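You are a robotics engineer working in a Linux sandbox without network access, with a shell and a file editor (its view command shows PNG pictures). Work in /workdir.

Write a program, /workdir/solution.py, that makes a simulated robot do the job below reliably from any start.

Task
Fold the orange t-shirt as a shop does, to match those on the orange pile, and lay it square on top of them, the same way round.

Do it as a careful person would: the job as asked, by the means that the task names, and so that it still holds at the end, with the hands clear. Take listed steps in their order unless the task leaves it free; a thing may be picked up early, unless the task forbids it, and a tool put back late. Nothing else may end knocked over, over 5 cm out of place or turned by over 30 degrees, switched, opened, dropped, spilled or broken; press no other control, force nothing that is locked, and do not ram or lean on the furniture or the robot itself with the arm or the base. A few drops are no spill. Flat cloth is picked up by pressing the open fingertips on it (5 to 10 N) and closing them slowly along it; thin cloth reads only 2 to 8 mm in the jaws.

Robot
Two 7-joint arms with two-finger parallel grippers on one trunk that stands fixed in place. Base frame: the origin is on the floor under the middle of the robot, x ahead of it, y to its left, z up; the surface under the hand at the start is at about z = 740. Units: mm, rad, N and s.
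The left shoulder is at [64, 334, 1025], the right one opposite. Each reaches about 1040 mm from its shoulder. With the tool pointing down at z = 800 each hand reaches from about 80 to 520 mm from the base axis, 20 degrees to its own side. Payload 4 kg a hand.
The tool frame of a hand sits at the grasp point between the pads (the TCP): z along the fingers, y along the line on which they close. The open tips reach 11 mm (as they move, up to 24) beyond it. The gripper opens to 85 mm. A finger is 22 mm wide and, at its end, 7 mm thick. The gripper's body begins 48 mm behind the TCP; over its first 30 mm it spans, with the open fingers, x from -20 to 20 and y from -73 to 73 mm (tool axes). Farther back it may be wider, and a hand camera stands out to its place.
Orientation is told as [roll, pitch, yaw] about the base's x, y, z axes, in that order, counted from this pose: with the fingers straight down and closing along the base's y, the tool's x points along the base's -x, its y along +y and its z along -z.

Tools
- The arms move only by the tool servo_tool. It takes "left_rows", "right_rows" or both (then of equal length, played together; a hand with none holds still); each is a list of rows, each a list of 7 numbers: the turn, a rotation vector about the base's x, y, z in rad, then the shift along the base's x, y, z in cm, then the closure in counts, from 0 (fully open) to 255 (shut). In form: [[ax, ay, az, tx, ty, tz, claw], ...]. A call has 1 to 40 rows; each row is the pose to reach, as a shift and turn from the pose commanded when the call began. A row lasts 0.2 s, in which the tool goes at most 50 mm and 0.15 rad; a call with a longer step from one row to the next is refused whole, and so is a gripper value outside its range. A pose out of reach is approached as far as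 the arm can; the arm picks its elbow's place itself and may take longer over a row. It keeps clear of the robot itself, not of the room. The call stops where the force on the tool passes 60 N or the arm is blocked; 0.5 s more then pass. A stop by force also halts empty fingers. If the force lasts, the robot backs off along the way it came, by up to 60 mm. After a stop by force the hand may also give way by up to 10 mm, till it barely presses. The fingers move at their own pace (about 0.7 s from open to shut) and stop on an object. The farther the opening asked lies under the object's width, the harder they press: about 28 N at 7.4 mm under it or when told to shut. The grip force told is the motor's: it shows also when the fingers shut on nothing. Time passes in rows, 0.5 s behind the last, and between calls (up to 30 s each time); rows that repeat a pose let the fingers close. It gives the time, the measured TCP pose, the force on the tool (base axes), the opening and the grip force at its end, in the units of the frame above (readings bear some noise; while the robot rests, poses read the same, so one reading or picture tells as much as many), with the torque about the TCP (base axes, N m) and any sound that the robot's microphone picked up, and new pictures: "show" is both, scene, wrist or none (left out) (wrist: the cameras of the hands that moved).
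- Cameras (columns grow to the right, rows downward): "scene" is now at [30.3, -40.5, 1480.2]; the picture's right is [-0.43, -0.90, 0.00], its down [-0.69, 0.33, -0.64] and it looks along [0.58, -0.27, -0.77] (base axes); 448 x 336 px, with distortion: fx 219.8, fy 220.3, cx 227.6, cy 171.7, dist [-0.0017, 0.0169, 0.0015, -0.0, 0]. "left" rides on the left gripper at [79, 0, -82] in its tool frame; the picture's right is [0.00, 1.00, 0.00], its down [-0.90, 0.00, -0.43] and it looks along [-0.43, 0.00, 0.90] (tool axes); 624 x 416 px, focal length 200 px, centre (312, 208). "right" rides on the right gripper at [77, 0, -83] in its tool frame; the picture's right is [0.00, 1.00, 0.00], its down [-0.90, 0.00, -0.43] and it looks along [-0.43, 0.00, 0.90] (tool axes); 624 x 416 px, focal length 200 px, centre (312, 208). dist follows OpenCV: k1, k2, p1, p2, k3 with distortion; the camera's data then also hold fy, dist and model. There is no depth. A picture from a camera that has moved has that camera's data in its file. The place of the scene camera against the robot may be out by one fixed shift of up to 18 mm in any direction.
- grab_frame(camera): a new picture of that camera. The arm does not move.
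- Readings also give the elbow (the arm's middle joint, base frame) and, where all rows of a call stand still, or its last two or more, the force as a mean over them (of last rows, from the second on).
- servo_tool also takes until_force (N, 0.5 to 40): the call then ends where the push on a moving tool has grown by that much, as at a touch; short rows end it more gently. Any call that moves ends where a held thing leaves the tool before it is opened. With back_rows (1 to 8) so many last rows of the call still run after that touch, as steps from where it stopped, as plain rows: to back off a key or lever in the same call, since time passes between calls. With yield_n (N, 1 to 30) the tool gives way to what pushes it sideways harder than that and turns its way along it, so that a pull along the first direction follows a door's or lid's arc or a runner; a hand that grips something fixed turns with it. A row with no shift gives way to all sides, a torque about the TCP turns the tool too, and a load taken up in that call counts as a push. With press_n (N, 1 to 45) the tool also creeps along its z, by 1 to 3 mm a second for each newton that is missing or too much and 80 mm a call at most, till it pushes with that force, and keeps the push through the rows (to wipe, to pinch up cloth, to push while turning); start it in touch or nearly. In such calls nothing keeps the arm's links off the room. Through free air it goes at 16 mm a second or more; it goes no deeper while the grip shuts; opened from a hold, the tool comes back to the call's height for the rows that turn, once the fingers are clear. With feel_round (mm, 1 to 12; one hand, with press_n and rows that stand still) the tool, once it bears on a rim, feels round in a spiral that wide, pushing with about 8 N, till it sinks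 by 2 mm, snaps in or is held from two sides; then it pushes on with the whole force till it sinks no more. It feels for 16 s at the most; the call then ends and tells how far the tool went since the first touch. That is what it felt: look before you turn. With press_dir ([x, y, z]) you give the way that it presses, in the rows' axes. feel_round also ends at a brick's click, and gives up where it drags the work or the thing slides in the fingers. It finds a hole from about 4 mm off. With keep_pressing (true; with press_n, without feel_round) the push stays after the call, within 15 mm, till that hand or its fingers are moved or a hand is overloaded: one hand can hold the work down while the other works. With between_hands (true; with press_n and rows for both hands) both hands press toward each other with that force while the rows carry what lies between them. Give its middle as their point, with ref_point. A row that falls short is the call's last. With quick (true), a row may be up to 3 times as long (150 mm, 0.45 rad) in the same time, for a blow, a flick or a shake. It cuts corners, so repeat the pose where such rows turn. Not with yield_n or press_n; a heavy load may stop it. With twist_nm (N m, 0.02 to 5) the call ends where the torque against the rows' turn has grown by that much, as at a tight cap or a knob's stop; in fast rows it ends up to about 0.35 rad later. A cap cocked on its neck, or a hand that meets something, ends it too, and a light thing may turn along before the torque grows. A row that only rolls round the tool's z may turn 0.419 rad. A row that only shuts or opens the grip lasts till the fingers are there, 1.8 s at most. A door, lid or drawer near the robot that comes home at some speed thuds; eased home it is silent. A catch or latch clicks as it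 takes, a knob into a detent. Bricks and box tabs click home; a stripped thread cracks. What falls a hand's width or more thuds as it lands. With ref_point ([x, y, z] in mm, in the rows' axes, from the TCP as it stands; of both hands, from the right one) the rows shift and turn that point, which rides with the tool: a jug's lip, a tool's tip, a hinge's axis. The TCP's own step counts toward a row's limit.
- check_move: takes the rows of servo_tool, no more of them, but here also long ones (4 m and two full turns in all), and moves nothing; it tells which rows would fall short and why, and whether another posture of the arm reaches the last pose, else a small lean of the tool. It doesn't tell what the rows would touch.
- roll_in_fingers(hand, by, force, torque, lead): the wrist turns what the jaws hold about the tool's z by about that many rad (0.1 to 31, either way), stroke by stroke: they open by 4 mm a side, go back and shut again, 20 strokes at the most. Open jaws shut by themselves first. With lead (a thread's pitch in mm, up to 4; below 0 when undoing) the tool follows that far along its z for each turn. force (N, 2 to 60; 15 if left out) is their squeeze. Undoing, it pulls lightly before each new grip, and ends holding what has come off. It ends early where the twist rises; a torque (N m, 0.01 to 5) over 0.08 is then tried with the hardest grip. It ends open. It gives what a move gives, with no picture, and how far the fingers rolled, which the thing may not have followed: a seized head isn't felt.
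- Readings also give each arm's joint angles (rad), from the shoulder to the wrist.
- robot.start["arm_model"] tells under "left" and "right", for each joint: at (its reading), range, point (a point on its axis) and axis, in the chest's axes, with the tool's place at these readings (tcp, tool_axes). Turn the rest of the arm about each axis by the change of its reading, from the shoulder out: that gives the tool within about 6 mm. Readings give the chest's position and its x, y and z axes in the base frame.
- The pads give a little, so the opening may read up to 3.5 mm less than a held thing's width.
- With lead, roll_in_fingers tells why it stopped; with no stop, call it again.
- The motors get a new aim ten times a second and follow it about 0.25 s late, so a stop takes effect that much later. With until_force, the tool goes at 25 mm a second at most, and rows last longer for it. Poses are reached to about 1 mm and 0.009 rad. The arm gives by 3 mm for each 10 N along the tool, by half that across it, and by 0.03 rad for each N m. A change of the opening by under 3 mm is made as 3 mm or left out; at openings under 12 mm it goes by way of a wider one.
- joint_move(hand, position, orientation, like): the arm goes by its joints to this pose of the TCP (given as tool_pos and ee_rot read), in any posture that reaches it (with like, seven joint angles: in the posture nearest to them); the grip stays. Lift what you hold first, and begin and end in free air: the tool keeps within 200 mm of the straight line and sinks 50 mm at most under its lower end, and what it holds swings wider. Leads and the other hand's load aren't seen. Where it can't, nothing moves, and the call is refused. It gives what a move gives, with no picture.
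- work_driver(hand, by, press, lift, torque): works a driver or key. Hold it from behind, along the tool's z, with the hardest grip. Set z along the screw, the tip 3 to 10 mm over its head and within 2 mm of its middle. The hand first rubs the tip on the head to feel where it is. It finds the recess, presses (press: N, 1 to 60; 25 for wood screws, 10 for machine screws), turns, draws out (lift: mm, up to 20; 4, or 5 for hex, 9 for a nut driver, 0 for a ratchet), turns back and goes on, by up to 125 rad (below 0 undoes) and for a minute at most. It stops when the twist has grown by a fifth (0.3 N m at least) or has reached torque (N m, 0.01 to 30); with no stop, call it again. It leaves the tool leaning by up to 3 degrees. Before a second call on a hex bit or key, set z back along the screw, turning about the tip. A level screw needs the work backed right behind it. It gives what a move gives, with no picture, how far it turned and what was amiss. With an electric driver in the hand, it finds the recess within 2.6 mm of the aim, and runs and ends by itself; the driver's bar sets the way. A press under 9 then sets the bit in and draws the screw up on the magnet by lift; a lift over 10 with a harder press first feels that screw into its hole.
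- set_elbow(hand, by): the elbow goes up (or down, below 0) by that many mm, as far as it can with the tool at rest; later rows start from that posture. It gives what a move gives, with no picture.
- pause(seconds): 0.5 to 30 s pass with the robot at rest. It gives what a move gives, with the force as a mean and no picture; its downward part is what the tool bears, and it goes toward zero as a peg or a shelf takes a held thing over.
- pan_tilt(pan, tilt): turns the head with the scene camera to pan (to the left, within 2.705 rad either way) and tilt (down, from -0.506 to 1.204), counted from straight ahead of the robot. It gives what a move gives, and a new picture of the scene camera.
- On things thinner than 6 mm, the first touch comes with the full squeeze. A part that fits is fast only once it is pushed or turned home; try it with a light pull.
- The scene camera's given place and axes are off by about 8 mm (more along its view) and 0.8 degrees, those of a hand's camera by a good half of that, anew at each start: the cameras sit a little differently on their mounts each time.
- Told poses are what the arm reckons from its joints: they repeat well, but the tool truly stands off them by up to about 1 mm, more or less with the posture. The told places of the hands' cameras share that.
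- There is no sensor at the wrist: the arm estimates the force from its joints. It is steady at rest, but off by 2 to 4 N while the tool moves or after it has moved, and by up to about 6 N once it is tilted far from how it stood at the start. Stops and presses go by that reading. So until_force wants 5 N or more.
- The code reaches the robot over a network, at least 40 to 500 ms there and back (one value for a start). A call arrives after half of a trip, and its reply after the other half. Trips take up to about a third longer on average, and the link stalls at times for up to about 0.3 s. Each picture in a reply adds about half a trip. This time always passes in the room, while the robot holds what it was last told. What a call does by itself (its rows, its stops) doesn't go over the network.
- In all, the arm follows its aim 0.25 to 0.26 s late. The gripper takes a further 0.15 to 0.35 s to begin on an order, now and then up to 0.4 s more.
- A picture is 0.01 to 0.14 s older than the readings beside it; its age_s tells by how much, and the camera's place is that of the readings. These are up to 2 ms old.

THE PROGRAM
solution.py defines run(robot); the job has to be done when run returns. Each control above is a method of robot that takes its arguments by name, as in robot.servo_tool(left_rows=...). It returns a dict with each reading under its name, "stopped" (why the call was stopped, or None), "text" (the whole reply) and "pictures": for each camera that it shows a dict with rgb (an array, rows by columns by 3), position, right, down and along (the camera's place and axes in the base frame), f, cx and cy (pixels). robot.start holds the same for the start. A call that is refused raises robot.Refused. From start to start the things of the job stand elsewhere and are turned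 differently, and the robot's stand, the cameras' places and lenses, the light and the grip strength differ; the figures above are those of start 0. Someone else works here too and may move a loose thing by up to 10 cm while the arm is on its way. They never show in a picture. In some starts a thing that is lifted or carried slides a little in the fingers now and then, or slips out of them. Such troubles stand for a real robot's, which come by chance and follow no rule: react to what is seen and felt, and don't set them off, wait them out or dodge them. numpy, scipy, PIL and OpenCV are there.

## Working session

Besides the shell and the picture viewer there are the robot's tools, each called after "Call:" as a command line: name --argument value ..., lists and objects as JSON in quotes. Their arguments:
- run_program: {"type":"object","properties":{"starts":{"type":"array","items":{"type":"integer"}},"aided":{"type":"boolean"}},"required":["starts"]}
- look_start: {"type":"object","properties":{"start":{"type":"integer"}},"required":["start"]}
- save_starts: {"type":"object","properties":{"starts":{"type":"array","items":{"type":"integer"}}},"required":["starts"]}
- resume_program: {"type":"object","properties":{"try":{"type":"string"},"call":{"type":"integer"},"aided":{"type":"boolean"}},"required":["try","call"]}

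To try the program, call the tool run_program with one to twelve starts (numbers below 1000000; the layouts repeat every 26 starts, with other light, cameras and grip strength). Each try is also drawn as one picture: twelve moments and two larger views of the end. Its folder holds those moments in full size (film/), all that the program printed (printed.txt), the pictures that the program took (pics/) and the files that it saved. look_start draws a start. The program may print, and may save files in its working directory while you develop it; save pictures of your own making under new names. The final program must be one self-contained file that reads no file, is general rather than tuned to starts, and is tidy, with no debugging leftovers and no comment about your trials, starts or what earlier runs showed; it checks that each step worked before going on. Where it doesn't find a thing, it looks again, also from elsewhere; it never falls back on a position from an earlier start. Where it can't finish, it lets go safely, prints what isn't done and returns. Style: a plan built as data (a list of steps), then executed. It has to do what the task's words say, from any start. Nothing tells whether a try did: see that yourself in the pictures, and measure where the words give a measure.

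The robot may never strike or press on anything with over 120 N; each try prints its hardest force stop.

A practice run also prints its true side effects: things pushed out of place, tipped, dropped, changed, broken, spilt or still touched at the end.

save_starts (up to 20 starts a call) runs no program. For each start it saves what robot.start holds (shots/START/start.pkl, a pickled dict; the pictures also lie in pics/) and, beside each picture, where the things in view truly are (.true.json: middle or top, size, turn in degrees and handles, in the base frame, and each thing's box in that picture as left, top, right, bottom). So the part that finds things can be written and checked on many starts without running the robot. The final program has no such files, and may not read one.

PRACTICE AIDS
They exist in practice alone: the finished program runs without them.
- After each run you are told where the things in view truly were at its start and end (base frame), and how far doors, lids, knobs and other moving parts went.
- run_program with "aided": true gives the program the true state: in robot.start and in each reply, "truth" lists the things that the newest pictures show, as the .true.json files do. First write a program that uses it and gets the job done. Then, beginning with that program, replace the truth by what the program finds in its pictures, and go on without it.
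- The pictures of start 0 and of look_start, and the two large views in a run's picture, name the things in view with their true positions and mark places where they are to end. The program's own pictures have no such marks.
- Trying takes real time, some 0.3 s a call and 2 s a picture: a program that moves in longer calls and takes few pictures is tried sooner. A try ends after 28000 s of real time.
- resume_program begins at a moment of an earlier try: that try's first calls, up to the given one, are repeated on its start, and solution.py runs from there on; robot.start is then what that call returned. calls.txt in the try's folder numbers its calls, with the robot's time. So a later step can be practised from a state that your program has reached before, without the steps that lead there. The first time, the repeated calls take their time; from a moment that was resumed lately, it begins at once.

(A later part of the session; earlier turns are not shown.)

```bash
cd /workdir; sed -n 1,270p src/f_job.py
```

```text
# ---------------------------------------------------------------- the job

COLLAR_RIGHT = -90.
SHOULDER_EDGE = vec(582, 245)
SIDE_HELD, HEM_HELD = 540., 464.
SIDE_SPAN = (40., 590.)
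STRIP_WIDTHS = vec(270, 286)
FOLD_LOSS = 12.
PILE_DISTANCE = 265.
AWAY = [(340, 720), (385, 600), (450, 460), (550, 310), (690, 165), (880, 110)]


@dataclass
class Hold:
    """A way to take the shirt up with both hands, `length` of cloth apart. `collar` is its bearing once laid again."""
    grips: dict
    length: float
    collar: float = None
    merit: float = 0.
    last: bool = False

    @property
    def across(self):
        return self.grips[LEFT].point - self.grips[RIGHT].point

    @property
    def span(self):
        """How far apart the hands have to be for the cloth to be taut but not strained."""
        apart = norm(self.across)
        return apart + 15 + np.clip(self.length - apart, 0, .1 * apart)

    def cost(self):
        turn = abs(wrap(bearing(self.across) - 90))
        return contacts(self.grips)[1] + (turn / 60) ** 2 + 100 * (turn > 125) - self.merit


class Job(Site):
    """The steps of the job and their checks."""

    def __init__(self, robot):
        super().__init__(robot)
        self.shirt = self.outline = self.far_edge = self.packet = None
        self.packet_length = 2 * HALF_LENGTH
        self.hangs = self.guesses = self.lays = 0

    # ---- finding things

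    def spot_pile(self, views):
        """Takes the piece of cloth that is most like a folded shirt for the pile."""
        pieces = [piece for piece in TopView(views, *ROOM, (8., PILE_HEIGHT - 5)).pieces(60000.) if len(piece.edge) > 120]
        fits = [FOLDED.fit(piece.edge, Frame(piece.centre, 0.), 90, 40) for piece in pieces]
        self.pile, score = max(fits, key=lambda fit: fit[1], default=(None, 0.))
        if score < .38:
            self.pile = None
        return self.pile is not None

    def measure_table(self, views):
        low, high = TopView(views, *ROOM, (0.,)).table_bounds()
        self.low, self.high = low + 15, high - 15

    def work_middle(self, pile_y):
        """The y round which a shirt that lies across the table has room."""
        return min(max(100., pile_y + HALF_WIDTH + 50 + SHIRT_LENGTH / 2), self.high[1] - 100 - SHIRT_LENGTH / 2)

    def aside(self):
        """The y to which the pile has to go to leave room in front of the robot."""
        y = self.pile.origin[1]
        return y if self.work_middle(y) < 200 else max(self.low[1] + HALF_WIDTH - 15, min(y, -400.))

    def survey(self):
        robot, arms = self.robot, self.arms
        early = self.keep(robot.start)
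        if not self.spot_pile(early):
            early = []
            for hand in HANDS:
                arms.swing_to(hand, self.lookout(420, SIDE[hand] * 340))
            for pan in (-.8, 0., .8):
                early += self.keep(robot.pan_tilt(pan=pan, tilt=.85))
            self.look(left=450., right=-340.)
            if not self.spot_pile(early + self.views):
                raise Mishap('the pile is not in sight')
        self.measure_table(early)
        self.middle = self.work_middle(self.aside())
        robot.pan_tilt(pan=math.atan2(self.middle - 60, 620), tilt=.85)
        arms.swing_to(LEFT, self.lookout(420, max(self.middle + 280, arms.tip(RIGHT)[1] + 400)))
        arms.swing_to(RIGHT, self.lookout(420, max(self.pile.origin[1] + 30, -800.)))
        self.look(x=420., right=max(self.pile.origin[1] + 30, -800.))
        views = self.views + [view for view in early if view.name != 'scene']
        for _ in range(2):
            calibrate(views, self.fixes, self.low, self.high)
        self.measure_table(views)

    def check_survey(self):
        if not self.find_pile():
            raise Mishap('the pile is not where it was first seen')
        turned = self.pile.moved((0, 0), 180)
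        if neckline(self.views, turned, PILE_HEIGHT) > .03 + 2 * neckline(self.views, self.pile, PILE_HEIGHT) > .03:
            self.pile = turned

    # ---- moving the pile

    def disturb_pile(self):
        """Notes where the pile belongs before it is first moved."""
        self.look_at_pile()
        if not self.find_pile():
            raise Mishap('the pile is not in sight')
        self.home = self.home or self.pile

    def straighten_pile(self):
        if self.home and abs(wrap(self.pile.angle - self.home.angle)) > 8:
            self.carry_pile(Frame(vec(self.home.origin[0], self.pile.origin[1]), self.home.angle))

    def make_room(self):
        if self.pile.origin[1] - self.aside() > 40:
            self.disturb_pile()
            self.straighten_pile()
            self.push_pile(Frame(vec(self.pile.origin[0], self.aside()), self.pile.angle))
        self.middle = self.work_middle(self.pile.origin[1])
        self.look()

    def check_room(self):
        if self.pile.origin[1] - self.aside() > 60:
            raise Mishap('the pile is still in the way')

    # ---- opening the shirt out

    def pair(self, x, height, span):
        """Both hands level, `span` apart across the table."""
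        y = min(self.middle + 30 + max(span - 620, 0) / 2, self.high[1] - 115 - span / 2)
        return {hand: Aim(above((x, y + SIDE[hand] * span / 2), height), 0., vec(30, 0)) for hand in HANDS}

    def hang(self, piece, attempt):
        """Hangs the shirt from one corner, trails it along the table and takes its lowest point with the other hand.

        Returns the length of cloth between the hands."""
        arms, choices = self.arms, []
        for corner in piece.corners(6, 25.) or [piece.farthest(-X)]:
            grip = self.corner_grip(corner, 28., skew=66.)
            cost, hand = min((contacts({hand: grip})[1] + 3 * (hand == RIGHT), hand) for hand in HANDS)
            choices.append((cost - corner.turn / 20 - norm(corner.point - piece.centre) / 50, hand, grip))
        choices.sort(key=lambda choice: choice[0])
        choices = [choice for choice in choices if choice[0] < choices[0][0] + 20][:3]
        _, hand, grip = choices[attempt % len(choices)]
        other, way = OTHER[hand], SIDE[hand]
        x = max(480., self.low[0] + 170)
        end = min(max(self.middle + 370, 520.), self.high[1] + 60) if hand == LEFT else self.middle - 330
        if way * (arms.tip(other)[1] - grip.point[1]) > -350:
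            arms.move({other: self.lookout(420, grip.point[1] - way * 420)}, slack=200.)
        pinch(arms, {hand: grip})
        start = end - way * 630
        watch = self.lookout(x - 90, start - way * 230)
        arms.move({hand: Aim(above((grip.point + (x, start)) / 2, 450), 0.), other: self.lookout(420, min(way * start - 450, way * arms.tip(other)[1]) * way)},
                  {hand: Aim(above((x, start), 860), None, vec(40, 0))}, {'rows': 3}, slack=120.)
        self.keep(arms.move({hand: Aim(above((x, start + way * 60), 760), None, vec(30, 0))},
                            {hand: Aim(above((x, end), 200)), other: watch}, {'rows': 1}, show='both', slack=80.))
        self.views = [view for view in self.views if view.name != hand]
        tail = min((piece.farthest(-way * Y) for piece in self.cloth((2., 14.))[1]), key=lambda corner: way * corner.point[1])
        pinch(arms, {other: self.corner_grip(tail, 28., skew=66.)})
        return norm((arms.tip(LEFT) - arms.tip(RIGHT))[:2]) + 85

    def guessed_holds(self, piece):
        """Holds for an outline that is not recognised.

        A broad one is taken by its near corners. A triangle has a hem corner at its sharper end and a sleeve at its apex."""
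        if piece.area > .65 * SHIRT.area:
            yield Hold({hand: self.corner_grip(piece.farthest(vec(-1, .8 * SIDE[hand])), 32.) for hand in HANDS}, SIDE_HELD)
        elif piece.area > .33 * SHIRT.area and np.ptp(piece.points[:, 1]) > 600:
            ends = {hand: piece.farthest(vec(.3, SIDE[hand])) for hand in HANDS}
            sharp = min(HANDS, key=lambda h: np.ptp(piece.points[np.abs(piece.points[:, 1] - ends[h].point[1]) < 150, 0]))
            apex = piece.farthest(-X).point
            shoulder = piece.corner_at(apex + 130 * unit(ends[OTHER[sharp]].point - apex), 4)
            yield Hold({sharp: self.corner_grip(ends[sharp], 32.), OTHER[sharp]: self.corner_grip(shoulder, 28.)},
                       SIDE_HELD, SIDE[sharp] * COLLAR_RIGHT)

    def hem_corner(self, piece, frame, side):
        point = frame.place((0, side * HALF_HEM))
        near = [corner for corner in piece.corners() if norm(corner.point - point) < 75]
        return min(near, key=lambda corner: norm(corner.point - point), default=None)

    def shirt_holds(self, top, piece, frame, face_up):
        """Holds by a side, and by the hem where the collar points to the left and the shirt has to be turned."""
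        hems = {side: self.hem_corner(piece, frame, side) for side in (1, -1)}
        hem_hand = LEFT if abs(wrap(COLLAR_RIGHT - frame.angle)) < 118 else RIGHT
        if hem_hand == RIGHT and all(hems.values()):
            for side in (1, -1):
                yield Hold({LEFT: self.corner_grip(hems[side], 32.), RIGHT: self.corner_grip(hems[-side], 32.)}, HEM_HELD, 0., 30.)
        for side, hem in hems.items():
            if hem:
                whole = fullness(top, piece, frame, side)
                edge = frame.place(SHOULDER_EDGE * (1, side))
                seam = piece.distance(edge) < 35
                shoulder = piece.corner_at(edge, 4) if seam else piece.farthest(vec(1, .8 * side) @ frame.axes)
                grips = {hem_hand: self.corner_grip(hem, 32.), OTHER[hem_hand]: self.corner_grip(shoulder, 28.)}
                last = hem_hand == LEFT and face_up == (side < 0) and seam and whole > .65 and piece.area > .75 * SHIRT.area
                far = (frame.axes[1] @ X) * side > .7
                yield Hold(grips, SIDE_HELD, SIDE[hem_hand] * COLLAR_RIGHT, 12 * whole + 2 * last - 3 * far, last)

    def lift(self, height, span):
        """Lifts what both hands hold, brings them level and draws them `span` apart."""
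        arms = self.arms
        middle, across = (arms.tip(LEFT) + arms.tip(RIGHT)) / 2, arms.tip(LEFT) - arms.tip(RIGHT)
        goal = sum(aim.tip for aim in self.pair(520, height, span).values()) / 2
        turn, yaws = wrap(90 - bearing(across)), {hand: arms.aim[hand].yaw for hand in HANDS}
        legs = []
        for share, rise in ((.1, .3), (.45, .65), (.8, .9), (1., 1.)):
            length, drop = norm(across) + share * (span - norm(across)), (1 - rise) * across[2]
            half = np.append(toward(bearing(across) + share * turn) * math.sqrt(length ** 2 - drop ** 2), drop) / 2
            centre = middle + vec(share, share, rise) * (goal - middle)
            legs.append({hand: Aim(centre + SIDE[hand] * half, (1 - share) * yaws[hand], share * vec(50, 0)) for hand in HANDS})
        arms.move(*legs, {'rows': 2}, slack=60.)

    def lay_away(self, span, top):
        """Trails the shirt onto the table, away from the robot; the hands end low at its far edge.

        It is swung back while it hangs clear, and touches down as it moves away, so that no sleeve gets under it."""
        self.lift(top, span)
        shift = max(self.low[0] - 330, 0.)
        far = AWAY[-1][0] + shift
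        while far > 700 and max(least_strain(hand, aim.tip) for hand, aim in self.pair(far, 60, span).items()) > .3:
            far -= 10
        shift += max(far - AWAY[-1][0] - shift, -30.)
        legs = [self.pair(x + shift, height, span) for x, height in AWAY[:-1] if height <= top]
        self.keep(self.arms.move(*legs, {'speed': 300, **self.pair(far, AWAY[-1][1], span)}, {'rows': 1}, show='scene', slack=50.))

    def lay_toward(self, span):
        """Trails the shirt, held by its hem, onto the table toward the robot; returns its frame."""
        self.lift(730, span)
        near = max(self.low[0] + 75, 320.)
        self.arms.move(self.pair(860, 720, span), self.pair(820, 600, span), self.pair(near + 110, 120, span),
                       {'speed': 200, **self.pair(near, 14, span)}, slack=50.)
        return Frame((self.arms.tip(LEFT) + self.arms.tip(RIGHT))[:2] / 2 - 20 * X, 0.)

    def recognise(self, piece):
        """The frame of a shirt as it was laid, leaving out its rolled far edge, and how well the rest fits."""
        edge = piece.edge[piece.edge[:, 0] < np.percentile(piece.points[:, 0], 97) - 60]
        if len(edge) < 100:
            return None, 0.
        fits = [SHIRT.fit(edge, Frame(piece.centre - SHIRT.middle, 0.), 180, 180, True)]
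        if self.shirt:
            frame, score = SHIRT.fit(edge, self.shirt, 15, 70, True)
            fits.append((frame, score + .08))
        return max(fits, key=lambda fit: fit[1])

    def choose_hold(self, last):
        """The best two-handed hold for the shirt as it lies now, other than at the `last` places held, if there is one."""
        self.find_pile()
        top, (piece, *_) = self.cloth()
        holds = []

        def useful(hold):
            return hold.cost() < 30 and any(norm(hold.grips[hand].point - last[hand][:2]) > 130 for hand in HANDS)
        if piece.area > .45 * SHIRT.area:
            frame, score = self.recognise(piece)
            if score > .33:
                face_up = shows_print(self.views, frame.moved((PRINT_U, 0)))
                holds = list(filter(useful, self.shirt_holds(top, piece, frame, face_up)))
        if not holds and self.guesses < 2:
            self.guesses += 1
            holds = list(filter(useful, self.guessed_holds(piece)))
        return min(holds, key=Hold.cost, default=None)

    def open_out(self):
        """Takes the shirt up and lays it out again, until it comes to lie face down with its far edge still in the hands."""
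        arms = self.arms
        last = {hand: SHOULDER[hand] for hand in HANDS}
        for _ in range(12):
            self.lays += 1
            hold, self.shirt = self.choose_hold(last) if self.lays < 8 else None, None
```

```bash
cd /workdir; sed -n 271,510p src/f_job.py; cat dev/dbg.py
```

```text
            if not hold:
                self.hangs, self.guesses, self.lays = self.hangs + 1, 0, 0
                self.lay_away(self.hang(self.cloth((2., 14.))[1][0], self.hangs - 1), 620)
            else:
                pinch(arms, hold.grips)
                if hold.collar == 0:
                    self.shirt = self.lay_toward(hold.span)
                    self.look(*release(arms, -X), x=480.)
                    continue
                self.lay_away(hold.span, 730)
                if hold.collar:
                    hand = LEFT if hold.collar == COLLAR_RIGHT else RIGHT
                    self.shirt = Frame(arms.tip(hand)[:2] + vec(-165, 20 * SIDE[hand]), hold.collar)
                if hold.last:
                    return
            arms.move({'speed': 200, **{hand: Aim(above(arms.tip(hand), 30), None, arms.aim[hand].lean) for hand in HANDS}}, slack=50.)
            arms.holding, last = set(), {hand: arms.tip(hand) for hand in HANDS}
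            self.look({'rows': 3, **{hand: Aim(gap=34.) for hand in HANDS}},
                      {hand: Aim(arms.tip(hand) + vec(-10, SIDE[hand] * 25, 110)) for hand in HANDS})
        raise Mishap('the shirt would not lie flat')

    def check_open(self):
        if len(self.arms.holding) < 2:
            raise Mishap('the shirt is no longer in the hands')
        edge = np.vstack([piece.edge for piece in self.cloth()[1]])
        edge = edge[self.shirt.local(edge)[:, 1] < 60]
        frame, score = SHIRT.fit(edge, self.shirt, 10, 60, True) if len(edge) > 100 else (None, 0.)
        if score < .3:
            raise Mishap('the shirt does not lie flat')
        self.shirt = spine(edge, frame, 60)[0]

    # ---- folding

    def finish_flap(self, side, goal):
        """Looks at the fold of a flap that is still in the hands, draws it in to the `goal` line and lets go."""
        arms, frame = self.arms, self.shirt
        inward = -side * frame.axes[1]
        try:
            excess = side * (border(self.cloth((3., 16.))[1], frame, 1, side, SIDE_SPAN) - goal)
        except Mishap:
            excess = vec(10, 10)
        pulls = {hand: np.clip(1.9 * np.interp(frame.local(arms.tip(hand))[0], SIDE_SPAN, excess), -12, 70) for hand in HANDS}
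        arms.move({'speed': 100, **{hand: replace(arms.aim[hand], tip=above(arms.tip(hand)[:2] + pull * inward, 20))
                                    for hand, pull in pulls.items()}})
        self.look(*release(arms, inward), x=frame.origin[0] - 150)

    def fold_far_side(self):
        """Brings the edge that is still in the hands back over the shirt."""
        arms, frame, legs = self.arms, self.shirt, {}
        for hand in HANDS:
            u, v = frame.local(arms.tip(hand))
            end = min(265 - v, v - 10)
            legs[hand] = [Aim(above(frame.place((u, place)), height), None, vec(lean, 0))
                          for place, height, lean in (((v + end) / 2, 75, 30), (end + 10, 48, 35), (end, 28, 40))]
        self.keep(arms.move({'speed': 200, **legs}, {'rows': 1}, show='both'))
        self.finish_flap(1, STRIP_WIDTHS / 2)

    def check_far_side(self):
        top, (piece, *_) = self.cloth((3., 10.))
        frame, score = SHIRT.fit(piece.edge[self.shirt.local(piece.edge)[:, 1] < 100], self.shirt, 10, 60, True)
        self.shirt, length, collar = spine(piece.edge, frame, 110)
        self.far_edge, self.outline = border([piece], self.shirt, 1, 1, SIDE_SPAN), piece
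        if shows_print(self.views, frame.moved((PRINT_U, 0))):
            raise Mishap('the shirt lies face up')
        if score < .4 or collar < .73 or fullness(top, piece, frame, -1) < .8 or abs(length - NECK_U) > 24:
            raise Mishap('the shirt does not lie flat')
        if np.abs(self.far_edge - STRIP_WIDTHS / 2).max() > 25:
            raise Mishap('the far side is not folded in straight')

    def fold_sleeve(self):
        """Lays the near sleeve in on the back, so that the side, folded next, wraps it."""
        arms, frame = self.arms, self.shirt
        pinch(arms, {RIGHT: self.corner_grip(self.outline.farthest(vec(.2, -1) @ frame.axes), 30., skew=88.)})
        u, v = frame.local(arms.tip(RIGHT))
        end = frame.place((u, max(-2 * HALF_HEM - v, v + 110)))
        arms.move({'speed': 180, RIGHT: arc(arms.tip(RIGHT)[:2], end, 35, (25, 20))})
        self.look(*release(arms, frame.axes[1]), x=frame.origin[0] - 200)

    def check_sleeve(self):
        self.outline = piece = self.cloth((3., 10.))[1][0]
        if self.shirt.local(piece.points)[:, 1].min() < -HALF_HEM - 45:
            raise Mishap('the near sleeve is not folded in')
        if np.abs(border([piece], self.shirt, 1, 1, SIDE_SPAN) - self.far_edge).max() > 20:
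            raise Mishap('the shirt has moved')

    def strip_x(self):
        """The x along which the narrow shirt is folded and stacked."""
        return max(520., self.low[0] + HALF_WIDTH + 30)

    def fold_near_side(self):
        """Takes the near side at the hem and the shoulder, draws the shirt nearer by it and folds it in."""
        arms, frame, piece = self.arms, self.shirt, self.outline
        hem = self.hem_corner(piece, frame, -1)
        if not hem:
            raise Mishap('the near corner of the hem is not in sight')
        shoulder = piece.corner_at(frame.place((570, -HALF_HEM)), 6)
        pinch(arms, {LEFT: self.corner_grip(hem, 32.), RIGHT: self.corner_grip(shoulder, 30.)})
        held = {hand: frame.local(arms.tip(hand)) for hand in HANDS}
        outline = Pattern(frame.local(piece.points))
        nearer = Frame(vec(self.strip_x(), frame.origin[1]), COLLAR_RIGHT)
        taut = {LEFT: vec(-8, 0), RIGHT: vec(12, 0)}
        self.keep(arms.move({'speed': 160, **{hand: [Aim(above(at.place(uv + taut[hand]), 45)) for at in (frame, nearer)]
                                              for hand, uv in held.items()}}, {'rows': 1}, show='scene'))
        edge = np.vstack([part.edge for part in self.cloth((3., 10.))[1]])
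        edge = edge[nearer.local(edge)[:, 1] > -60]
        seen, score = outline.fit(edge, nearer, 5, 30) if len(edge) > 60 else (None, 0.)
        self.shirt = frame = seen if score > .5 else nearer
        goal, legs = self.far_edge - STRIP_WIDTHS, {}
        for hand, (u, v) in held.items():
            line = np.interp(u, SIDE_SPAN, goal) - 8
            legs[hand] = arc(arms.tip(hand)[:2], frame.place((u + taut[hand][0] / 2, 2 * line - v)), .8 * (line - v) - 25, (45, 32))
        self.keep(arms.move({'speed': 220, **legs}, {'rows': 1}, show='both'))
        self.finish_flap(-1, goal)

    def straight(self, piece, frame, span):
        """The frame midway between a piece's long edges, and its widths at both ends of a span."""
        far, near = (border([piece], frame, 1, sign, span) for sign in (1, -1))
        a, b = np.column_stack([span, (far + near) / 2])
        return frame.moved(a - a[0] * (b - a) / (b - a)[0], bearing(b - a)), far - near

    def check_strip(self):
        self.outline = piece = self.cloth((3., 14.))[1][0]
        frame, widths = self.straight(piece, self.shirt, SIDE_SPAN)
        self.shirt = frame = frame.moved((border([piece], frame, 0, -1, (-110, 110)).mean(), 0))
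        uv = frame.local(piece.points)
        if (np.abs(widths - STRIP_WIDTHS).max() > 25 or np.abs(uv[:, 1]).max() > widths.max() / 2 + 22
                or abs(uv[:, 0].max() - SHIRT_LENGTH) > 35):
            raise Mishap('the sides are not folded in straight')

    def end_grips(self, frame, spots, outs, onward, **options):
        """Two grips side by side at one end of the shirt, in the hands that reach them and the places `onward` best."""
        choices = []
        for sides in ({LEFT: -1, RIGHT: 1}, {LEFT: 1, RIGHT: -1}):
            grips = {hand: self.grip(frame.place(spots[side]), outs[side] @ frame.axes, **options) for hand, side in sides.items()}
            aims, cost = contacts(grips)
            legs = [{hand: Aim(above(grip.point + shift, height)) for hand, grip in grips.items()} for shift, height in onward]
            start = {hand: complete(hand, self.arms.aim[hand], aim) for hand, (aim, _) in aims.items()}
            choices.append((cost + 20 * route(start, legs)[2], grips))
        return min(choices, key=lambda choice: choice[0])[1]

    def fold_length(self):
        """Takes both shoulders, draws the strip along by them and lays them over on the hem."""
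        arms, frame = self.arms, self.shirt
        length = frame.local(self.outline.points)[:, 0].max()
        hem_y = max(np.clip(self.low[1] + 850, min(290., self.high[1] - 110), 400.), self.pile.origin[1] + PILE_DISTANCE + 300)
        draw, u = max(frame.origin[1] - hem_y, 0.), length - 62
        end = length - FOLD_LOSS - 4 * HALF_LENGTH + 62 + 8
        ahead = frame.axes[0]
        grips = self.end_grips(frame, {side: (u, side * 108) for side in (1, -1)}, {side: vec(1, .5 * side) for side in (1, -1)},
                               [((draw - 40) * ahead, 120), ((draw + end - u) * ahead, 30)], gap=56.)
        pinch(arms, grips)
        held = {hand: frame.local(arms.tip(hand))[1] * 1.05 for hand in HANDS}
        frame = frame.moved((draw, 0))
        self.keep(arms.move({'speed': 160, **{hand: Aim(above(frame.place((u - 35, v)), 120)) for hand, v in held.items()}},
                            {'rows': 1}, show='scene'))
        try:
            frame = frame.moved((np.clip(border(self.cloth((3., 14.))[1], frame, 0, -1, (-110, 110)).mean(), -40, 40), 0))
        except Mishap:
            pass
        arms.move({'speed': 220, **{hand: arc(arms.tip(hand)[:2], frame.place((end, v)), .8 * (u - end) / 2 - 70, (120, 26), 10)
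                                    for hand, v in held.items()}})
        self.packet = frame.moved((end - 62 + HALF_LENGTH, 0), 180)
        self.look(*release(arms, -ahead), x=400., left=self.packet.origin[1] + 200, right=self.packet.origin[1] - 200)

    def check_packet(self):
        piece = self.cloth((4., 28.))[1][0]
        frame, widths = self.straight(piece, Frame(piece.centre, self.packet.angle), (-140, 110))
        uv = frame.local(piece.points)
        ends = vec(border([piece], frame, 0, -1, (-110, 110)).mean(), uv[:, 0].max())
        self.packet, self.packet_length = frame.moved((ends.mean(), 0)), np.ptp(ends)
        if np.abs(widths - 2 * HALF_WIDTH).max() > 30 or abs(self.packet_length - 2 * HALF_LENGTH) > 30:
            raise Mishap('the folded shirt is not the size of those on the pile')
        if not shows_print(self.views, self.packet.moved((-25, 0)), 28.):
            raise Mishap('the front of the folded shirt is not up')

    # ---- stacking

    def berth(self):
        """Where the pile stands in line with the folded shirt, ready for it."""
        return self.packet.moved((-self.packet_length / 2 - PILE_DISTANCE, 0))

    def turn_pile(self):
        self.disturb_pile()
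        goal = self.berth()
        if abs(wrap(self.pile.angle - goal.angle)) > 45 and goal.origin[1] - self.pile.origin[1] > 50:
            self.push_pile(Frame(vec(self.pile.origin[0], goal.origin[1]), self.pile.angle))
        self.carry_pile(goal)

    def check_berth(self):
        self.check_packet()
        if abs(self.packet.local(self.pile.origin)[1]) > 18 or abs(wrap(self.pile.angle - self.packet.angle)) > 5:
            raise Mishap('the pile is not in line with the folded shirt')

    def stack(self):
        """Draws the folded shirt up onto the pile by its fold."""
        arms, packet, pile = self.arms, self.packet, self.pile
        u, end = 28 - self.packet_length / 2, 14 - HALF_LENGTH
        grips = self.end_grips(packet, {side: (u, side * 115) for side in (1, -1)}, {side: vec(-1, 0) for side in (1, -1)},
                               [(pile.origin - packet.origin, PILE_HEIGHT + 10)], gap=52., skew=22.)
        pinch(arms, grips)
        legs = {}
        for hand, grip in grips.items():
            v = packet.local(grip.point)[1]
            legs[hand] = [Aim(above(spot, height)) for spot, height in (
                (packet.place((u - 45, v)), 90), (packet.place((u - 130, v)), 125), (pile.place((end + 130, v)), 125),
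                (pile.place((end + 40, v)), 80), (pile.place((end, v)), PILE_HEIGHT + 12))]
        arms.move({'speed': 150, **legs})
        self.pile_height = 1.5 * PILE_HEIGHT
        self.look_at_pile(*release(arms, -pile.axes[0]))

    def check_stack(self):
        pieces = TopView(self.views, self.pile.origin - 450, self.pile.origin + 450, (8., 52.)).pieces()
        if not pieces or FOLDED.beyond(self.pile.local(pieces[0].points)).max() > 28:
            raise Mishap('the shirt does not lie square on the pile')
        if any(piece.area > 15000 for piece in pieces[1:]):
            raise Mishap('the shirt is not on the pile')

    def put_pile_back(self):
        self.look_at_pile()
        self.find_pile()
        self.straighten_pile()
        if abs(self.pile.origin[1] - self.home.origin[1]) > 15:
            self.push_pile(self.home)
        if self.pile_is_off():
            self.carry_pile(self.home)

    def pile_is_off(self):
        return norm(self.pile.origin - self.home.origin) > 30 or abs(wrap(self.pile.angle - self.home.angle)) > 10

    def check_home(self):
        if self.pile_is_off():
            raise Mishap('the pile is not back in its place')


# ---- development logging
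import pickle as _pk, sys as _sys, time as _time, os as _os
_T0 = _time.time()
_print, _LOG = print, []


def print(*a, **k):
    if _LOG: _print(*a, file=_LOG[0], flush=True)
    if not _LOG or str(a[0]).startswith(('setback', 'done', 'not done')): _print(str(a[0])[:70], *a[1:])


_RESUME = None
_STOP = None
_UNTIL = None


def _where():
    f, names = _sys._getframe(2), []
    while f:
        names.append(f.f_code.co_name)
        f = f.f_back
    skip = ('play', 'move', 'succeeds', 'execute', 'run', '<module>', 'call', '_logged', '_run', 'inner', 'keep')
    return '/'.join([n for n in names if n not in skip][:2][::-1])


class _Log:
    def __init__(self, robot, first=0):
        self._robot, self.Refused, self.start, self.count = robot, robot.Refused, robot.start, first
        self._file = open('replies.pkl', 'wb') if not hasattr(type(robot), 'offline') else None
        if self._file: _LOG.append(open('log.txt', 'w'))
        self._save('start', {}, robot.start, True)

    def _save(self, name, kw, r, rgb=False):
        if self._file:
            r = dict(r)
            r['pictures'] = {c: {k: (cv2.imencode('.png', v)[1] if k == 'rgb' else v) for k, v in p.items()} for c, p in (r.get('pictures') or {}).items()}
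            _pk.dump((self.count, name, kw, r), self._file); self._file.flush()

    def __getattr__(self, name):
        def call(**kw):
            if _UNTIL and self._file and _time.time() > (_UNTIL[0] if abs(_time.time() - _UNTIL[0]) < 30000 else _T0 + _UNTIL[1]): raise _Done
            self.count += 1
            try:
                r = getattr(self._robot, name)(**kw)
            except self.Refused as e:
                print('  REFUSED', self.count, name, _where(), e)
                self._save(name, kw, {'refused': str(e)})
                raise
            self._save(name, kw, r)
            hands = [h for h in HANDS if h + '_rows' in kw or kw.get('hand') == h]
            print('%3d [%4.0f|%5.1f] %-26s' % (self.count, _time.time() - _T0, r['time'], _where()[-26:]), name[:9] if name != 'servo_tool' else '',
                  *['%s%s F%.0f g%.1f' % (h[0], np.round(r[h + '_tool_pos']).astype(int).tolist(), norm(r[h + '_force']), r[h + '_finger_gap']) for h in hands],
                  ('STOP ' + str(r['stopped'])[:90]) if r['stopped'] else '', 'pic' if r.get('pictures') else '')
            for line in r['text'].split('\n'):
                if 'out of reach' in line: print('      SHORT', line[:200])
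            for t in r.get('truth') or []:
                if 'neck' in t and r.get('pictures') and not t.get('name', '').startswith('folded'):
                    print('      T', np.array(t['own_corners']).astype(int).tolist(), 'neck', np.array(t['neck']).astype(int).tolist(), 'open', t['lies_open'], 'top', t['top_z'])
            return r
        return call


def _fmt(v):
    if isinstance(v, Frame): return 'Fr(%.0f,%.0f,%.1f)' % (*v.origin, v.angle)
    if isinstance(v, (float, np.floating)): return '%.3g' % v
    if isinstance(v, np.ndarray): return str(np.round(v).astype(int).tolist())
    if isinstance(v, Hold): return 'Hold(collar %s merit %.0f last=%s span %.0f %s)' % (v.collar, v.merit, bool(v.last), v.span, [h[0] + _fmt(g.point) for h, g in v.grips.items()])
    if isinstance(v, Piece): return 'Piece(%.2f %s)' % (v.area / SHIRT.area, _fmt(v.centre))
    if isinstance(v, (tuple, list)): return '(' + ' '.join(map(_fmt, v)) + ')'
    return str(v)


def _trace(owner, name):
    f = getattr(owner, name) if owner else globals()[name]
    def inner(*a, **k):
        r = f(*a, **k)
        print('      .', name, _fmt(r), _fmt(a[0].pile) if name == 'find_pile' else '')
        return r
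    setattr(owner, name, inner) if owner else globals().__setitem__(name, inner)


for _o, _n in ((Pattern, 'fit'), (None, 'shows_print'), (None, 'spine'), (None, 'fullness'), (None, 'neckline'), (Job, 'choose_hold'), (Job, 'hang'), (Site, 'find_pile'), (Job, 'straight'), (None, 'border')):
    _trace(_o, _n)


def _state(job):
    d = {k: v for k, v in job.__dict__.items() if k not in ('robot', 'arms', 'views')}
    def plain(v):
        if isinstance(v, (Frame, Aim, Piece)): return ('@', type(v).__name__, plain(v.__dict__))
        if isinstance(v, dict): return {k: plain(x) for k, x in v.items()}
        return v
    return plain({'job': d, 'aim': job.arms.aim, 'holding': job.arms.holding})


def _restore(job, state):
    def rich(v):
        if isinstance(v, tuple) and len(v) == 3 and isinstance(v[0], str) and v[0] == '@':
            o = object.__new__(globals()[v[1]]); o.__dict__.update(rich(v[2])); return o
        if isinstance(v, dict): return {k: rich(x) for k, x in v.items()}
        return v
    s = rich(state); job.__dict__.update(s['job']); job.arms.aim = s['aim']; job.arms.holding = s['holding']


class _Done(BaseException): pass


def _wrap_step(i, step):
    do = step.do
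    def inner(job):
        print('== step', i, step.goal, 'after call', job.robot.count)
        if _STOP is not None and i >= _STOP: raise _Done
        if job.robot._file: _pk.dump((i, _state(job)), open('state_%d.pkl' % job.robot.count, 'wb'))
        do(job)
    step.do = inner


for _i, _s in enumerate(PLAN): _wrap_step(_i, _s)
_execute = execute


def execute(job, index=0):
    if _RESUME:
        import base64, zlib
        index, state = _pk.loads(zlib.decompress(base64.b64decode(_RESUME[1])))
        _restore(job, state)
        if job.robot.start.get('pictures'): job.keep(job.robot.start)
    return _execute(job, index)


_run = run


def run(robot):
    try:
        _run(_Log(robot, _RESUME[0] if _RESUME else 0))
    except _Done:
        pass
```

```bash
cd /workdir; cat dev/mock.py; cat dev/stage.py; cat dev/piles.py; cat dev/final.py; cat dev/tv.py; ls runs | tail -30
```

```text
"""Kinematic mock with a scripted shirt: catches code errors and reach trouble."""
import sys,pickle,json,glob,time,numpy as np,importlib.util,cv2,os
from scipy.spatial.transform import Rotation as Rot
from scipy.spatial.distance import cdist
sys.path.insert(0,'/workdir/dev')
from kin import Arm
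RD=np.diag([-1.,1,-1])
PILES=[(466,-762),(466,-662),(516,-763),(616,-613),(417,88),(516,-663),(566,-63),(466,-462),(416,-112),(466,-462),(466,-662),(466,-62),(566,-712),(516,-513),(416,-762),(516,-813),(466,-462),(516,-13),(416,-762),(466,-362),(416,-912),(516,-412),(416,-812),(466,-712),(416,-712),(566,-763)]
rng=np.random.default_rng(0); TEX=cv2.GaussianBlur(rng.normal(size=(420,820)).astype('f4'),(0,0),3); TEX=1+.08*TEX/TEX.std()
class Refused(Exception): pass
def stack():
    f=sys._getframe(); N=[];job=None
    while f:
        N.append(f.f_code.co_name)
        if type(f.f_locals.get('self')).__name__=='Job': job=f.f_locals['self']
        f=f.f_back
    return N,job
class Mock:
    Refused=Refused
    def __init__(s,n,m,script):
        s.m=m; s.n=n; s.start=pickle.load(open(f'/workdir/shots/{n}/start.pkl','rb')); s.script=list(script)
        T=[t for f in glob.glob(f'/workdir/shots/{n}/pics/*.true.json') for t in json.load(open(f))['things'] if 'neck' in t][0]
        s.arm={h:Arm(h) for h in('left','right')}; s.q={h:np.array(s.start[h+'_joint angles']) for h in s.arm}; s.t=0; s.gap={h:85. for h in s.arm}
        p=np.array(PILES[n%26],float); s.lo=p-(236,338); s.pile=m.Frame(p,0.); s.head=s.start['head pan, tilt']; s.stacked=False
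        H,N=np.array(T['own_corners'][0][:2]),np.array(T['neck'][:2]); s.fr=m.Frame(H,m.bearing(N-H)); s.poly=np.array([(0,0),(45,-25),(70,-110),(170,-120),(230,-50),(285,-35),(285,35),(230,50),(170,115),(70,100),(45,25)],float); s.h=40; s.ink=None
        s.start=s.reply(m.CAMERAS); s.issues={}
    def note(s,kind,val,info=''):
        N,_=stack(); where='/'.join([x for x in N if x not in('stack','note','servo_tool','play','move','succeeds','execute','run','<module>','one','_play','joint_move','wrapped')][::-1])
        k=(where,kind)
        if k not in s.issues or val>s.issues[k][0]: s.issues[k]=(val,info)
    def tip(s,h):
        p,R,_,_=s.arm[h].fk(s.q[h]); return p+24*R[:,2]
    def update(s):
        m=s.m; N,job=stack(); S=m.SHIRT.polygon; clip=lambda lo,hi: np.column_stack([S[:,0],np.clip(S[:,1],lo,hi)])
        strip=np.array([(0,143),(628,143),(650,90),(668,75),(649,40),(649,-40),(668,-75),(650,-90),(628,-143),(0,-143)],float)
        if 'hang' in N:
            h=list(job.arms.holding)[0]; s.fr=m.Frame(s.tip(h)[:2],-90*m.SIDE[h]); s.poly=np.array([(0,30),(200,80),(500,70),(560,0),(500,-70),(200,-80),(0,-30)],float); s.h=10
        elif 'lay_away' in N:
            k=s.script.pop(0) if s.script else 'down'; L=s.tip('left')[:2]; s.h=3; s.ink=None
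            if k=='tri': s.fr=m.Frame(L,-90); s.poly=np.array([(0,0),(760,0),(300,-430),(220,-430)],float)
            elif k=='left': s.fr=m.Frame(s.tip('right')[:2]+(-180,-20),90); s.poly=clip(-200,999); s.ink=462
            else: s.fr=m.Frame(L+(-180,20),-90); s.poly=clip(-999,215); s.ink=462 if k=='up' else None
        elif 'open_out' in N and 'look' in N and s.toward:
            s.fr=m.Frame(s.toward_at,0); s.poly=S*(min(1,(900-s.toward_at[0])/668),1); s.ink=462*min(1,(900-s.toward_at[0])/668); s.toward=False
        elif 'fold_far_side' in N: s.poly=clip(-999,143)
        elif 'fold_sleeve' in N: s.poly=clip(-255,143)
        elif 'fold_near_side' in N:
            if 'look' in N or s.tip('left')[0]>job.strip_x()-170: s.poly=strip*(1,.96); s.h=12
            else: s.fr=m.Frame(np.array([job.strip_x(),s.fr.origin[1]]),-90)
        elif 'fold_length' in N:
            if 'look' in N: s.fr=job.packet; s.poly=m.FOLDED.polygon; s.ink=-25; s.h=20
            else: s.fr=m.Frame(np.array([s.fr.origin[0],s.tip('left')[1]+571]),-90)
        elif 'slide_pile' in N: s.pile=job.pile
        elif 'stack' in N[1:] and 'look' in N and 'slide_pile' not in N and N.count('stack')>1: s.stacked=True
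    toward=False
    def render(s,c):
        m=s.m
        if c=='scene':
            R=Rot.from_euler('ZY',s.head).as_matrix(); pos=np.array([0,0,1500.])+R@(45,0,5); ax=np.array([-R[:,1],-R[:,2],R[:,0]]); W,H,f=448,336,220.
        else:
            p,R,_,_=s.arm[c].fk(s.q[c]); pos=p+R@(79,0,-82); ax=np.array([R@(0,1,0),R@(-.9026,0,-.4305),R@(-.4305,0,.9026)]); W,H,f=624,416,200.
        u,v=np.meshgrid(np.arange(W)-W/2,np.arange(H)-H/2); d=np.stack([u/f,v/f,1+0*u],-1).astype('f4')@ax.astype('f4'); dz=np.minimum(d[...,2],-1e-3)
        def hit(h): return pos[:2]+d[...,:2]*((740+h-pos[2])/dz)[...,None]
        P=hit(0)-s.lo; on=(P>0).all(-1)&(P<(800,1600)).all(-1)
        im=np.where(on[...,None],cv2.remap(TEX,(P[...,1]/2).astype('f4'),(P[...,0]/2).astype('f4'),1)[...,None]*(100,125,105),170.)
        things=[(s.pile,m.FOLDED.polygon,59 if s.stacked else 39,-25)]+([] if s.stacked else [(s.fr,s.poly,s.h,s.ink)])
        for fr,poly,h,ink in things:
            mask=np.zeros((1000,1000),'u1'); cv2.fillPoly(mask,[np.round((poly+(400,1000))/2)[:,::-1].astype('i4')],1)
            for z in np.linspace(0,h,2+int(h/15)):
                uv=fr.local(hit(z)); ins=cv2.remap(mask,((uv[...,1]+1000)/2).astype('f4'),((uv[...,0]+400)/2).astype('f4'),0)>0; im[ins]=(215,105,35)
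            if ink is not None: im[(abs(uv[...,0]-ink)<11)&(abs(uv[...,1])<95)&(uv[...,1]%16<6)]=(140,70,30)
            if len(poly)==len(m.FOLDED.polygon) and ink==-25: im[(abs(uv[...,0]-100)<7)&(abs(uv[...,1])<55)]=(170,85,30)
        return dict(rgb=im.astype('u1'),position=pos,right=ax[0],down=ax[1],along=ax[2],f=f,cx=W/2,cy=H/2)
    def reply(s,cams=(),stopped=None,text=''):
        d=dict(time=s.t,text=text,stopped=stopped)
        for h in s.arm:
            p,R,P,_=s.arm[h].fk(s.q[h]); d[h+'_tool_pos']=p.tolist(); d[h+'_ee_rot']=Rot.from_matrix(R@RD).as_euler('xyz').tolist(); d[h+'_joint angles']=s.q[h].round(3).tolist(); d[h+'_finger_gap']=s.gap[h]; d[h+'_elbow']=P[3].tolist(); d[h+'_force']=[0,0,0]
        if cams and s.t: s.update()
        d['pictures']={c:s.render(c) for c in cams}
        return d
    def skel(s,h):
        p,R,P,A=s.arm[h].fk(s.q[h]); pts=[P[1],P[3],P[5],p-40*R[:,2]]; return np.vstack([np.linspace(a,b,10) for a,b in zip(pts,pts[1:])])
    def servo_tool(s,quick=False,show=None,until_force=None,**k):
        hands=[h for h in s.arm if k.get(h+'_rows')]; n=len(k[hands[0]+'_rows']); assert 0<n<=40; N,job=stack(); stopped=None; text=''
        P0={h:s.arm[h].fk(s.q[h])[:2] for h in hands}; prev={h:np.zeros(7) for h in hands}; f=3 if quick else 1
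        for i in range(n):
            for h in hands:
                r=np.array(k[h+'_rows'][i],float); p0,R0=P0[h]
                assert np.linalg.norm(r[3:6]-prev[h][3:6])<=5*f and (Rot.from_rotvec(r[:3])*Rot.from_rotvec(prev[h][:3]).inv()).magnitude()<=.15*f,(i,r,prev)
                step=np.linalg.norm(r[3:6]-prev[h][3:6])*10; prev[h]=r; q,e=s.arm[h].ik(p0+10*r[3:6],Rot.from_rotvec(r[:3]).as_matrix()@R0,s.q[h],12)
                s.q[h]=q; s.gap[h]=max(4,85*(1-r[6]/255))
                if e>8: s.note('short '+h,round(e),f'{(p0+10*r[3:6]).round()} {q.round(2)}'); text+=f'{h} hand out of reach, approached: row {i+1} (..)\n'
            s.t+=max(.2,step/25) if until_force else .2
            dm=cdist(s.skel('left'),s.skel('right')).min()
            wall=min(s.arm['right'].fk(s.q['right'])[2][k][1] for k in (3,5))-(s.lo[1]-250)
            if wall<150: s.note('wall',round(150-wall),f"{s.tip('right').round()}")
            if dm<150: s.note('near',round(150-dm),f"{s.tip('left').round()} {s.tip('right').round()}")
            if text: break
            if until_force and 'stretch' in N and np.linalg.norm(s.tip('left')-s.tip('right'))>(760 if s.script and s.script[0]=='tri' else 470 if job.last_kind=='hem' else 575): stopped='force'; break
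        if 'lay_toward' in N and 'lift' not in N: s.toward=True; s.toward_at=(s.tip('left')+s.tip('right'))[:2]/2-(20,0)
        s.t+=.85
        return s.reply({None:(),'scene':('scene',),'both':s.m.CAMERAS,'wrist':hands}[show],stopped,text)
    def joint_move(s,hand,position,orientation,like):
        s.q[hand],e=s.arm[hand].ik(np.array(position),Rot.from_euler('xyz',orientation).as_matrix()@RD,like,100)
        if e>3: s.note('joint_move short',round(e))
        s.t+=7; return s.reply()
    def set_elbow(s,hand,by):
        p,R,_,_=s.arm[hand].fk(s.q[hand]); s.q[hand]=s.arm[hand].ik(p,R,s.m.posture(hand,p+24*R[:,2],R)[0])[0]; s.t+=3; s.elbows+=1; return s.reply()
    elbows=0
    def pan_tilt(s,pan,tilt): s.head=[pan,tilt]; s.t+=1; return s.reply(('scene',))
    def grab_frame(s,camera): s.t+=.5; return s.reply((camera,))
def one(arg):
    sp=importlib.util.spec_from_file_location('sol',os.environ.get('SOL','/tmp/sol.py')); m=importlib.util.module_from_spec(sp); sys.modules['sol']=m; sp.loader.exec_module(m)
    n,_,sc=arg.partition(':'); k=Mock(int(n),m,(sc or 'tri,up,down').split(',')); m.MOST_MISHAPS=1; t0=time.process_time()
    ch=m.Job.choose_hold; m.Job.last_kind=None; kinds=[]
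    def wrapped(j,*a):
        r=ch(j,*a); kinds.append(r and '%s %.0f'%(r.collar,r.cost())); return r
    m.Job.choose_hold=wrapped
    print('== layout',n,PILES[int(n)%26]); m.run(k)
    print('   sim %.0f s, cpu %.0f s, elbows %d'%(k.t,time.process_time()-t0,k.elbows),kinds)
    for (w,kind),(v,info) in k.issues.items(): print('   MOCK',w,kind,v,info)
if __name__=='__main__':
    for a in sys.argv[1:]: one(a)
import sys; sys.path.insert(0,'/workdir/dev')
from tv import *
def stages(run):
    N=names(run); L=open(f'/workdir/runs/{run}/log.txt').read().split('\n')
    out={}; step=None
    for l in L:
        g=re.match(r'== step (\d+)',l)
        if g: step=int(g.group(1))
        g=re.match(r' *(\d+) \[',l)
        if g and l.endswith('pic'):
            k=int(g.group(1)); n=N[k]
            if n in('finish_flap/look','fold_length/look') or (step==7 and 'look' in n and 'let_go' not in n): out.setdefault(step,[]).append(k)
    return out
if __name__=='__main__':
    ims=[]
    for run in sys.argv[1:]:
        R=records(run); S=stages(run); print(run,S)
        for st in (3,4,5,7):
            if st not in S: ims.append(np.zeros((10,10,3),'u1')); continue
            k=S[st][-1] if st<7 else S[st][0]
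            T=shirt([x for x in R if x[0]==k][0][3]); c=np.array(T['centre'][:2]) if T else np.array([550,200])
            sz=np.array((700,900.)); ims.append(top(run,k,R,low=c-sz/2,size=sz,h={3:5,4:10,5:20,7:50}[st]))
    sheet(ims,4)
import sys; sys.path.insert(0,'/workdir/dev')
from tv import *
for run in sys.argv[1:]:
    R=records(run); N=names(run); last=None; print(run)
    for i,(k,name,kw,r) in enumerate(R):
        P=[t for t in r.get('truth') or [] if t.get('name','').startswith('folded')]
        if len(P)<2 or not r.get('pictures'): continue
        P.sort(key=lambda t:t['centre'][2])
        s=[(round(t['centre'][0]),round(t['centre'][1]),round(t['centre'][2]),round(t['yaw']+90)) for t in P]
        if last is None or np.abs(np.array(s)-last).max()>2:
            q=[x for x in R[max(i-3,0):i] if 'slide_pile' in N.get(x[0],'')]
            h=''
            if q:
                x=q[-1]; rr=x[3]; hs=[h for h in m.HANDS if h+'_rows' in x[2]]
                pos=[np.array(rr[h+'_tool_pos']) for h in hs]
                h=' '.join(f"{h[0]}{np.round(p).astype(int).tolist()} rot{np.round(np.degrees(rr[h+'_ee_rot'])).astype(int).tolist()}" for h,p in zip(hs,pos))
                if len(pos)==2: h+=' d%.0f a%.0f'%(np.linalg.norm((pos[0]-pos[1])[:2]),m.bearing(pos[0]-pos[1])-90)
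            print('  ',k,N.get(k,'')[:16],s,h)
        last=np.array(s)
"""final.py runs: the shirt's true rectangle in the frame of the pile's top shirt, at the last picture."""
import sys; sys.path.insert(0,'/workdir/dev')
from tv import *
def rel(r):
    T=shirt(r); P=sorted([t for t in r['truth'] if t['name'].startswith('folded')],key=lambda t:t['centre'][2])
    if not T or not P: return 'unseen'
    f=m.Frame(np.array(P[-1]['centre'][:2]),P[-1]['yaw']+90); c=f.local(np.array(T['corners']))
    s=np.linalg.norm(c-np.roll(c,1,0),axis=1); e=c[0]-c[1]
    return 'u %4.0f %4.0f v %4.0f %4.0f size %3.0fx%3.0f turn %5.1f neck %s z%.0f top %.0f | tips %s hem %s'%(np.sort(c[:,0])[:2].mean()+186,np.sort(c[:,0])[2:].mean()-186,np.sort(c[:,1])[:2].mean()+143,np.sort(c[:,1])[2:].mean()-143,
        s.max(),s.min(),m.wrap(m.bearing(e),90),f.local(T['neck']).astype(int).tolist(),T['neck'][2],T['top_z'],f.local(np.array(T['own_corners'][2:])).astype(int).tolist(),f.local(np.array(T['own_corners'][:2])).astype(int).tolist())
if __name__=='__main__':
    for run in sys.argv[1:]:
        R=[x for x in records(run) if x[3].get('truth') and x[3].get('pictures')]
        print('%-12s'%run,rel(R[-1][3]))
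"""tv.py run [calls...]: montage of top views at looks."""
import sys,pickle,glob,cv2,numpy as np,os,re
sys.path.insert(0,'/workdir/dev')
from rep import *
os.system('OUT=/tmp/sol.py /workdir/dev/mk.sh'); m=module('/tmp/sol.py')
def fixes(run):
    f=sorted(glob.glob(f'/workdir/runs/{run}/state_*.pkl'),key=lambda p:int(re.findall(r'(\d+)\.pkl',p)[0]))
    return pickle.load(open(f[-1],'rb'))[1]['job']['fixes']
def names(run):
    return {int(l[:3]):l[17:44].strip() for l in open(f'/workdir/runs/{run}/log.txt') if re.match(r' *\d+ \[',l) and l[:3].strip().isdigit()}
def views(run,r,fx=None):
    fx=fx or fixes(run); return [m.View(c,p,fx) for c,p in full(r)['pictures'].items()]
def top(run,k,R=None,low=None,size=(800,1000),text=None,h=3.):
    R=R or records(run); r=[x for x in R if x[0]==k][0][3]; T=shirt(r); V=views(run,r)
    c=np.array(T['centre'][:2]) if T and 'centre' in T else np.array([650,100.])
    low=np.array(low if low is not None else (250,c[1]-size[1]/2)); t=m.TopView(V,low,low+size,(h,))
    items=[('ring',np.array(T['own_corners'])[:2],(255,0,0)),('ring',np.array(T['own_corners'])[2:],(0,255,255)),('ring',np.array(T['neck']),(255,0,255))] if T else []
    nxt=[x for x in R if k<x[0]<k+6 and x[1]=='servo_tool' and 'refused' not in x[3] and min(x[3]['left_finger_gap'],x[3]['right_finger_gap'])<10]
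    if nxt:
        items+=[('ring',np.array(nxt[0][3][h_+'_tool_pos']),(255,255,255)) for h_ in('left','right') if nxt[0][3][h_+'_finger_gap']<10]
    return label(draw(t,items),text or f'{run[4:]} #{k}')
def looks(run):
    N=names(run); return [k for k,n in N.items() if n in('open_out/look','finish_flap/look','fold_length/look')]
def sheet(ims,cols,path='/tmp/m.png'):
    h=max(i.shape[0] for i in ims); w=max(i.shape[1] for i in ims); S=np.zeros((h*-(-len(ims)//cols),w*cols,3),'u1')
    for n,i in enumerate(ims): S[n//cols*h:n//cols*h+i.shape[0],n%cols*w:n%cols*w+i.shape[1]]=i
    cv2.imwrite(path,S)
def job_at(run,k,R=None):
    """A Job as it stood at call k (pile and table from the last saved state before it)."""
    R=R or records(run); fs=sorted((int(re.findall(r'(\d+)\.pkl',p)[0]),p) for p in glob.glob(f'/workdir/runs/{run}/state_*.pkl'))
    st=pickle.load(open([p for n,p in fs if n<=k][-1],'rb'))[1]
    def rich(v):
        if isinstance(v,tuple) and len(v)==3 and isinstance(v[0],str) and v[0]=='@':
            o=object.__new__(getattr(m,v[1])); o.__dict__.update(rich(v[2])); return o
        return {a:rich(b) for a,b in v.items()} if isinstance(v,dict) else v
    r=[x for x in R if x[0]==k][0][3]
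    class Rb: start=full(r); Refused=Refused
    j=m.Job(Rb); j.__dict__.update(rich(st)['job']); j.keep(Rb.start); j.truth=shirt(r); return j
if __name__=='__main__':
    ims=[]
    for a in sys.argv[1:]:
        run,_,ks=a.partition(':'); R=records(run)
        ims+=[top(run,k,R) for k in ([int(x) for x in ks.split(',')] if ks else looks(run))]
    sheet(ims,4 if len(ims)<=16 else 5)
024_start3
024_start4
024_start6
024_start7
024_start8
025_start21
026_start0
026_start12
026_start13
026_start17
026_start19
026_start20
026_start21
026_start3
026_start4
026_start6
026_start7
026_start8
027_start0
027_start12
027_start13
027_start17
027_start19
027_start20
027_start21
027_start3
027_start4
027_start6
027_start7
027_start8
```

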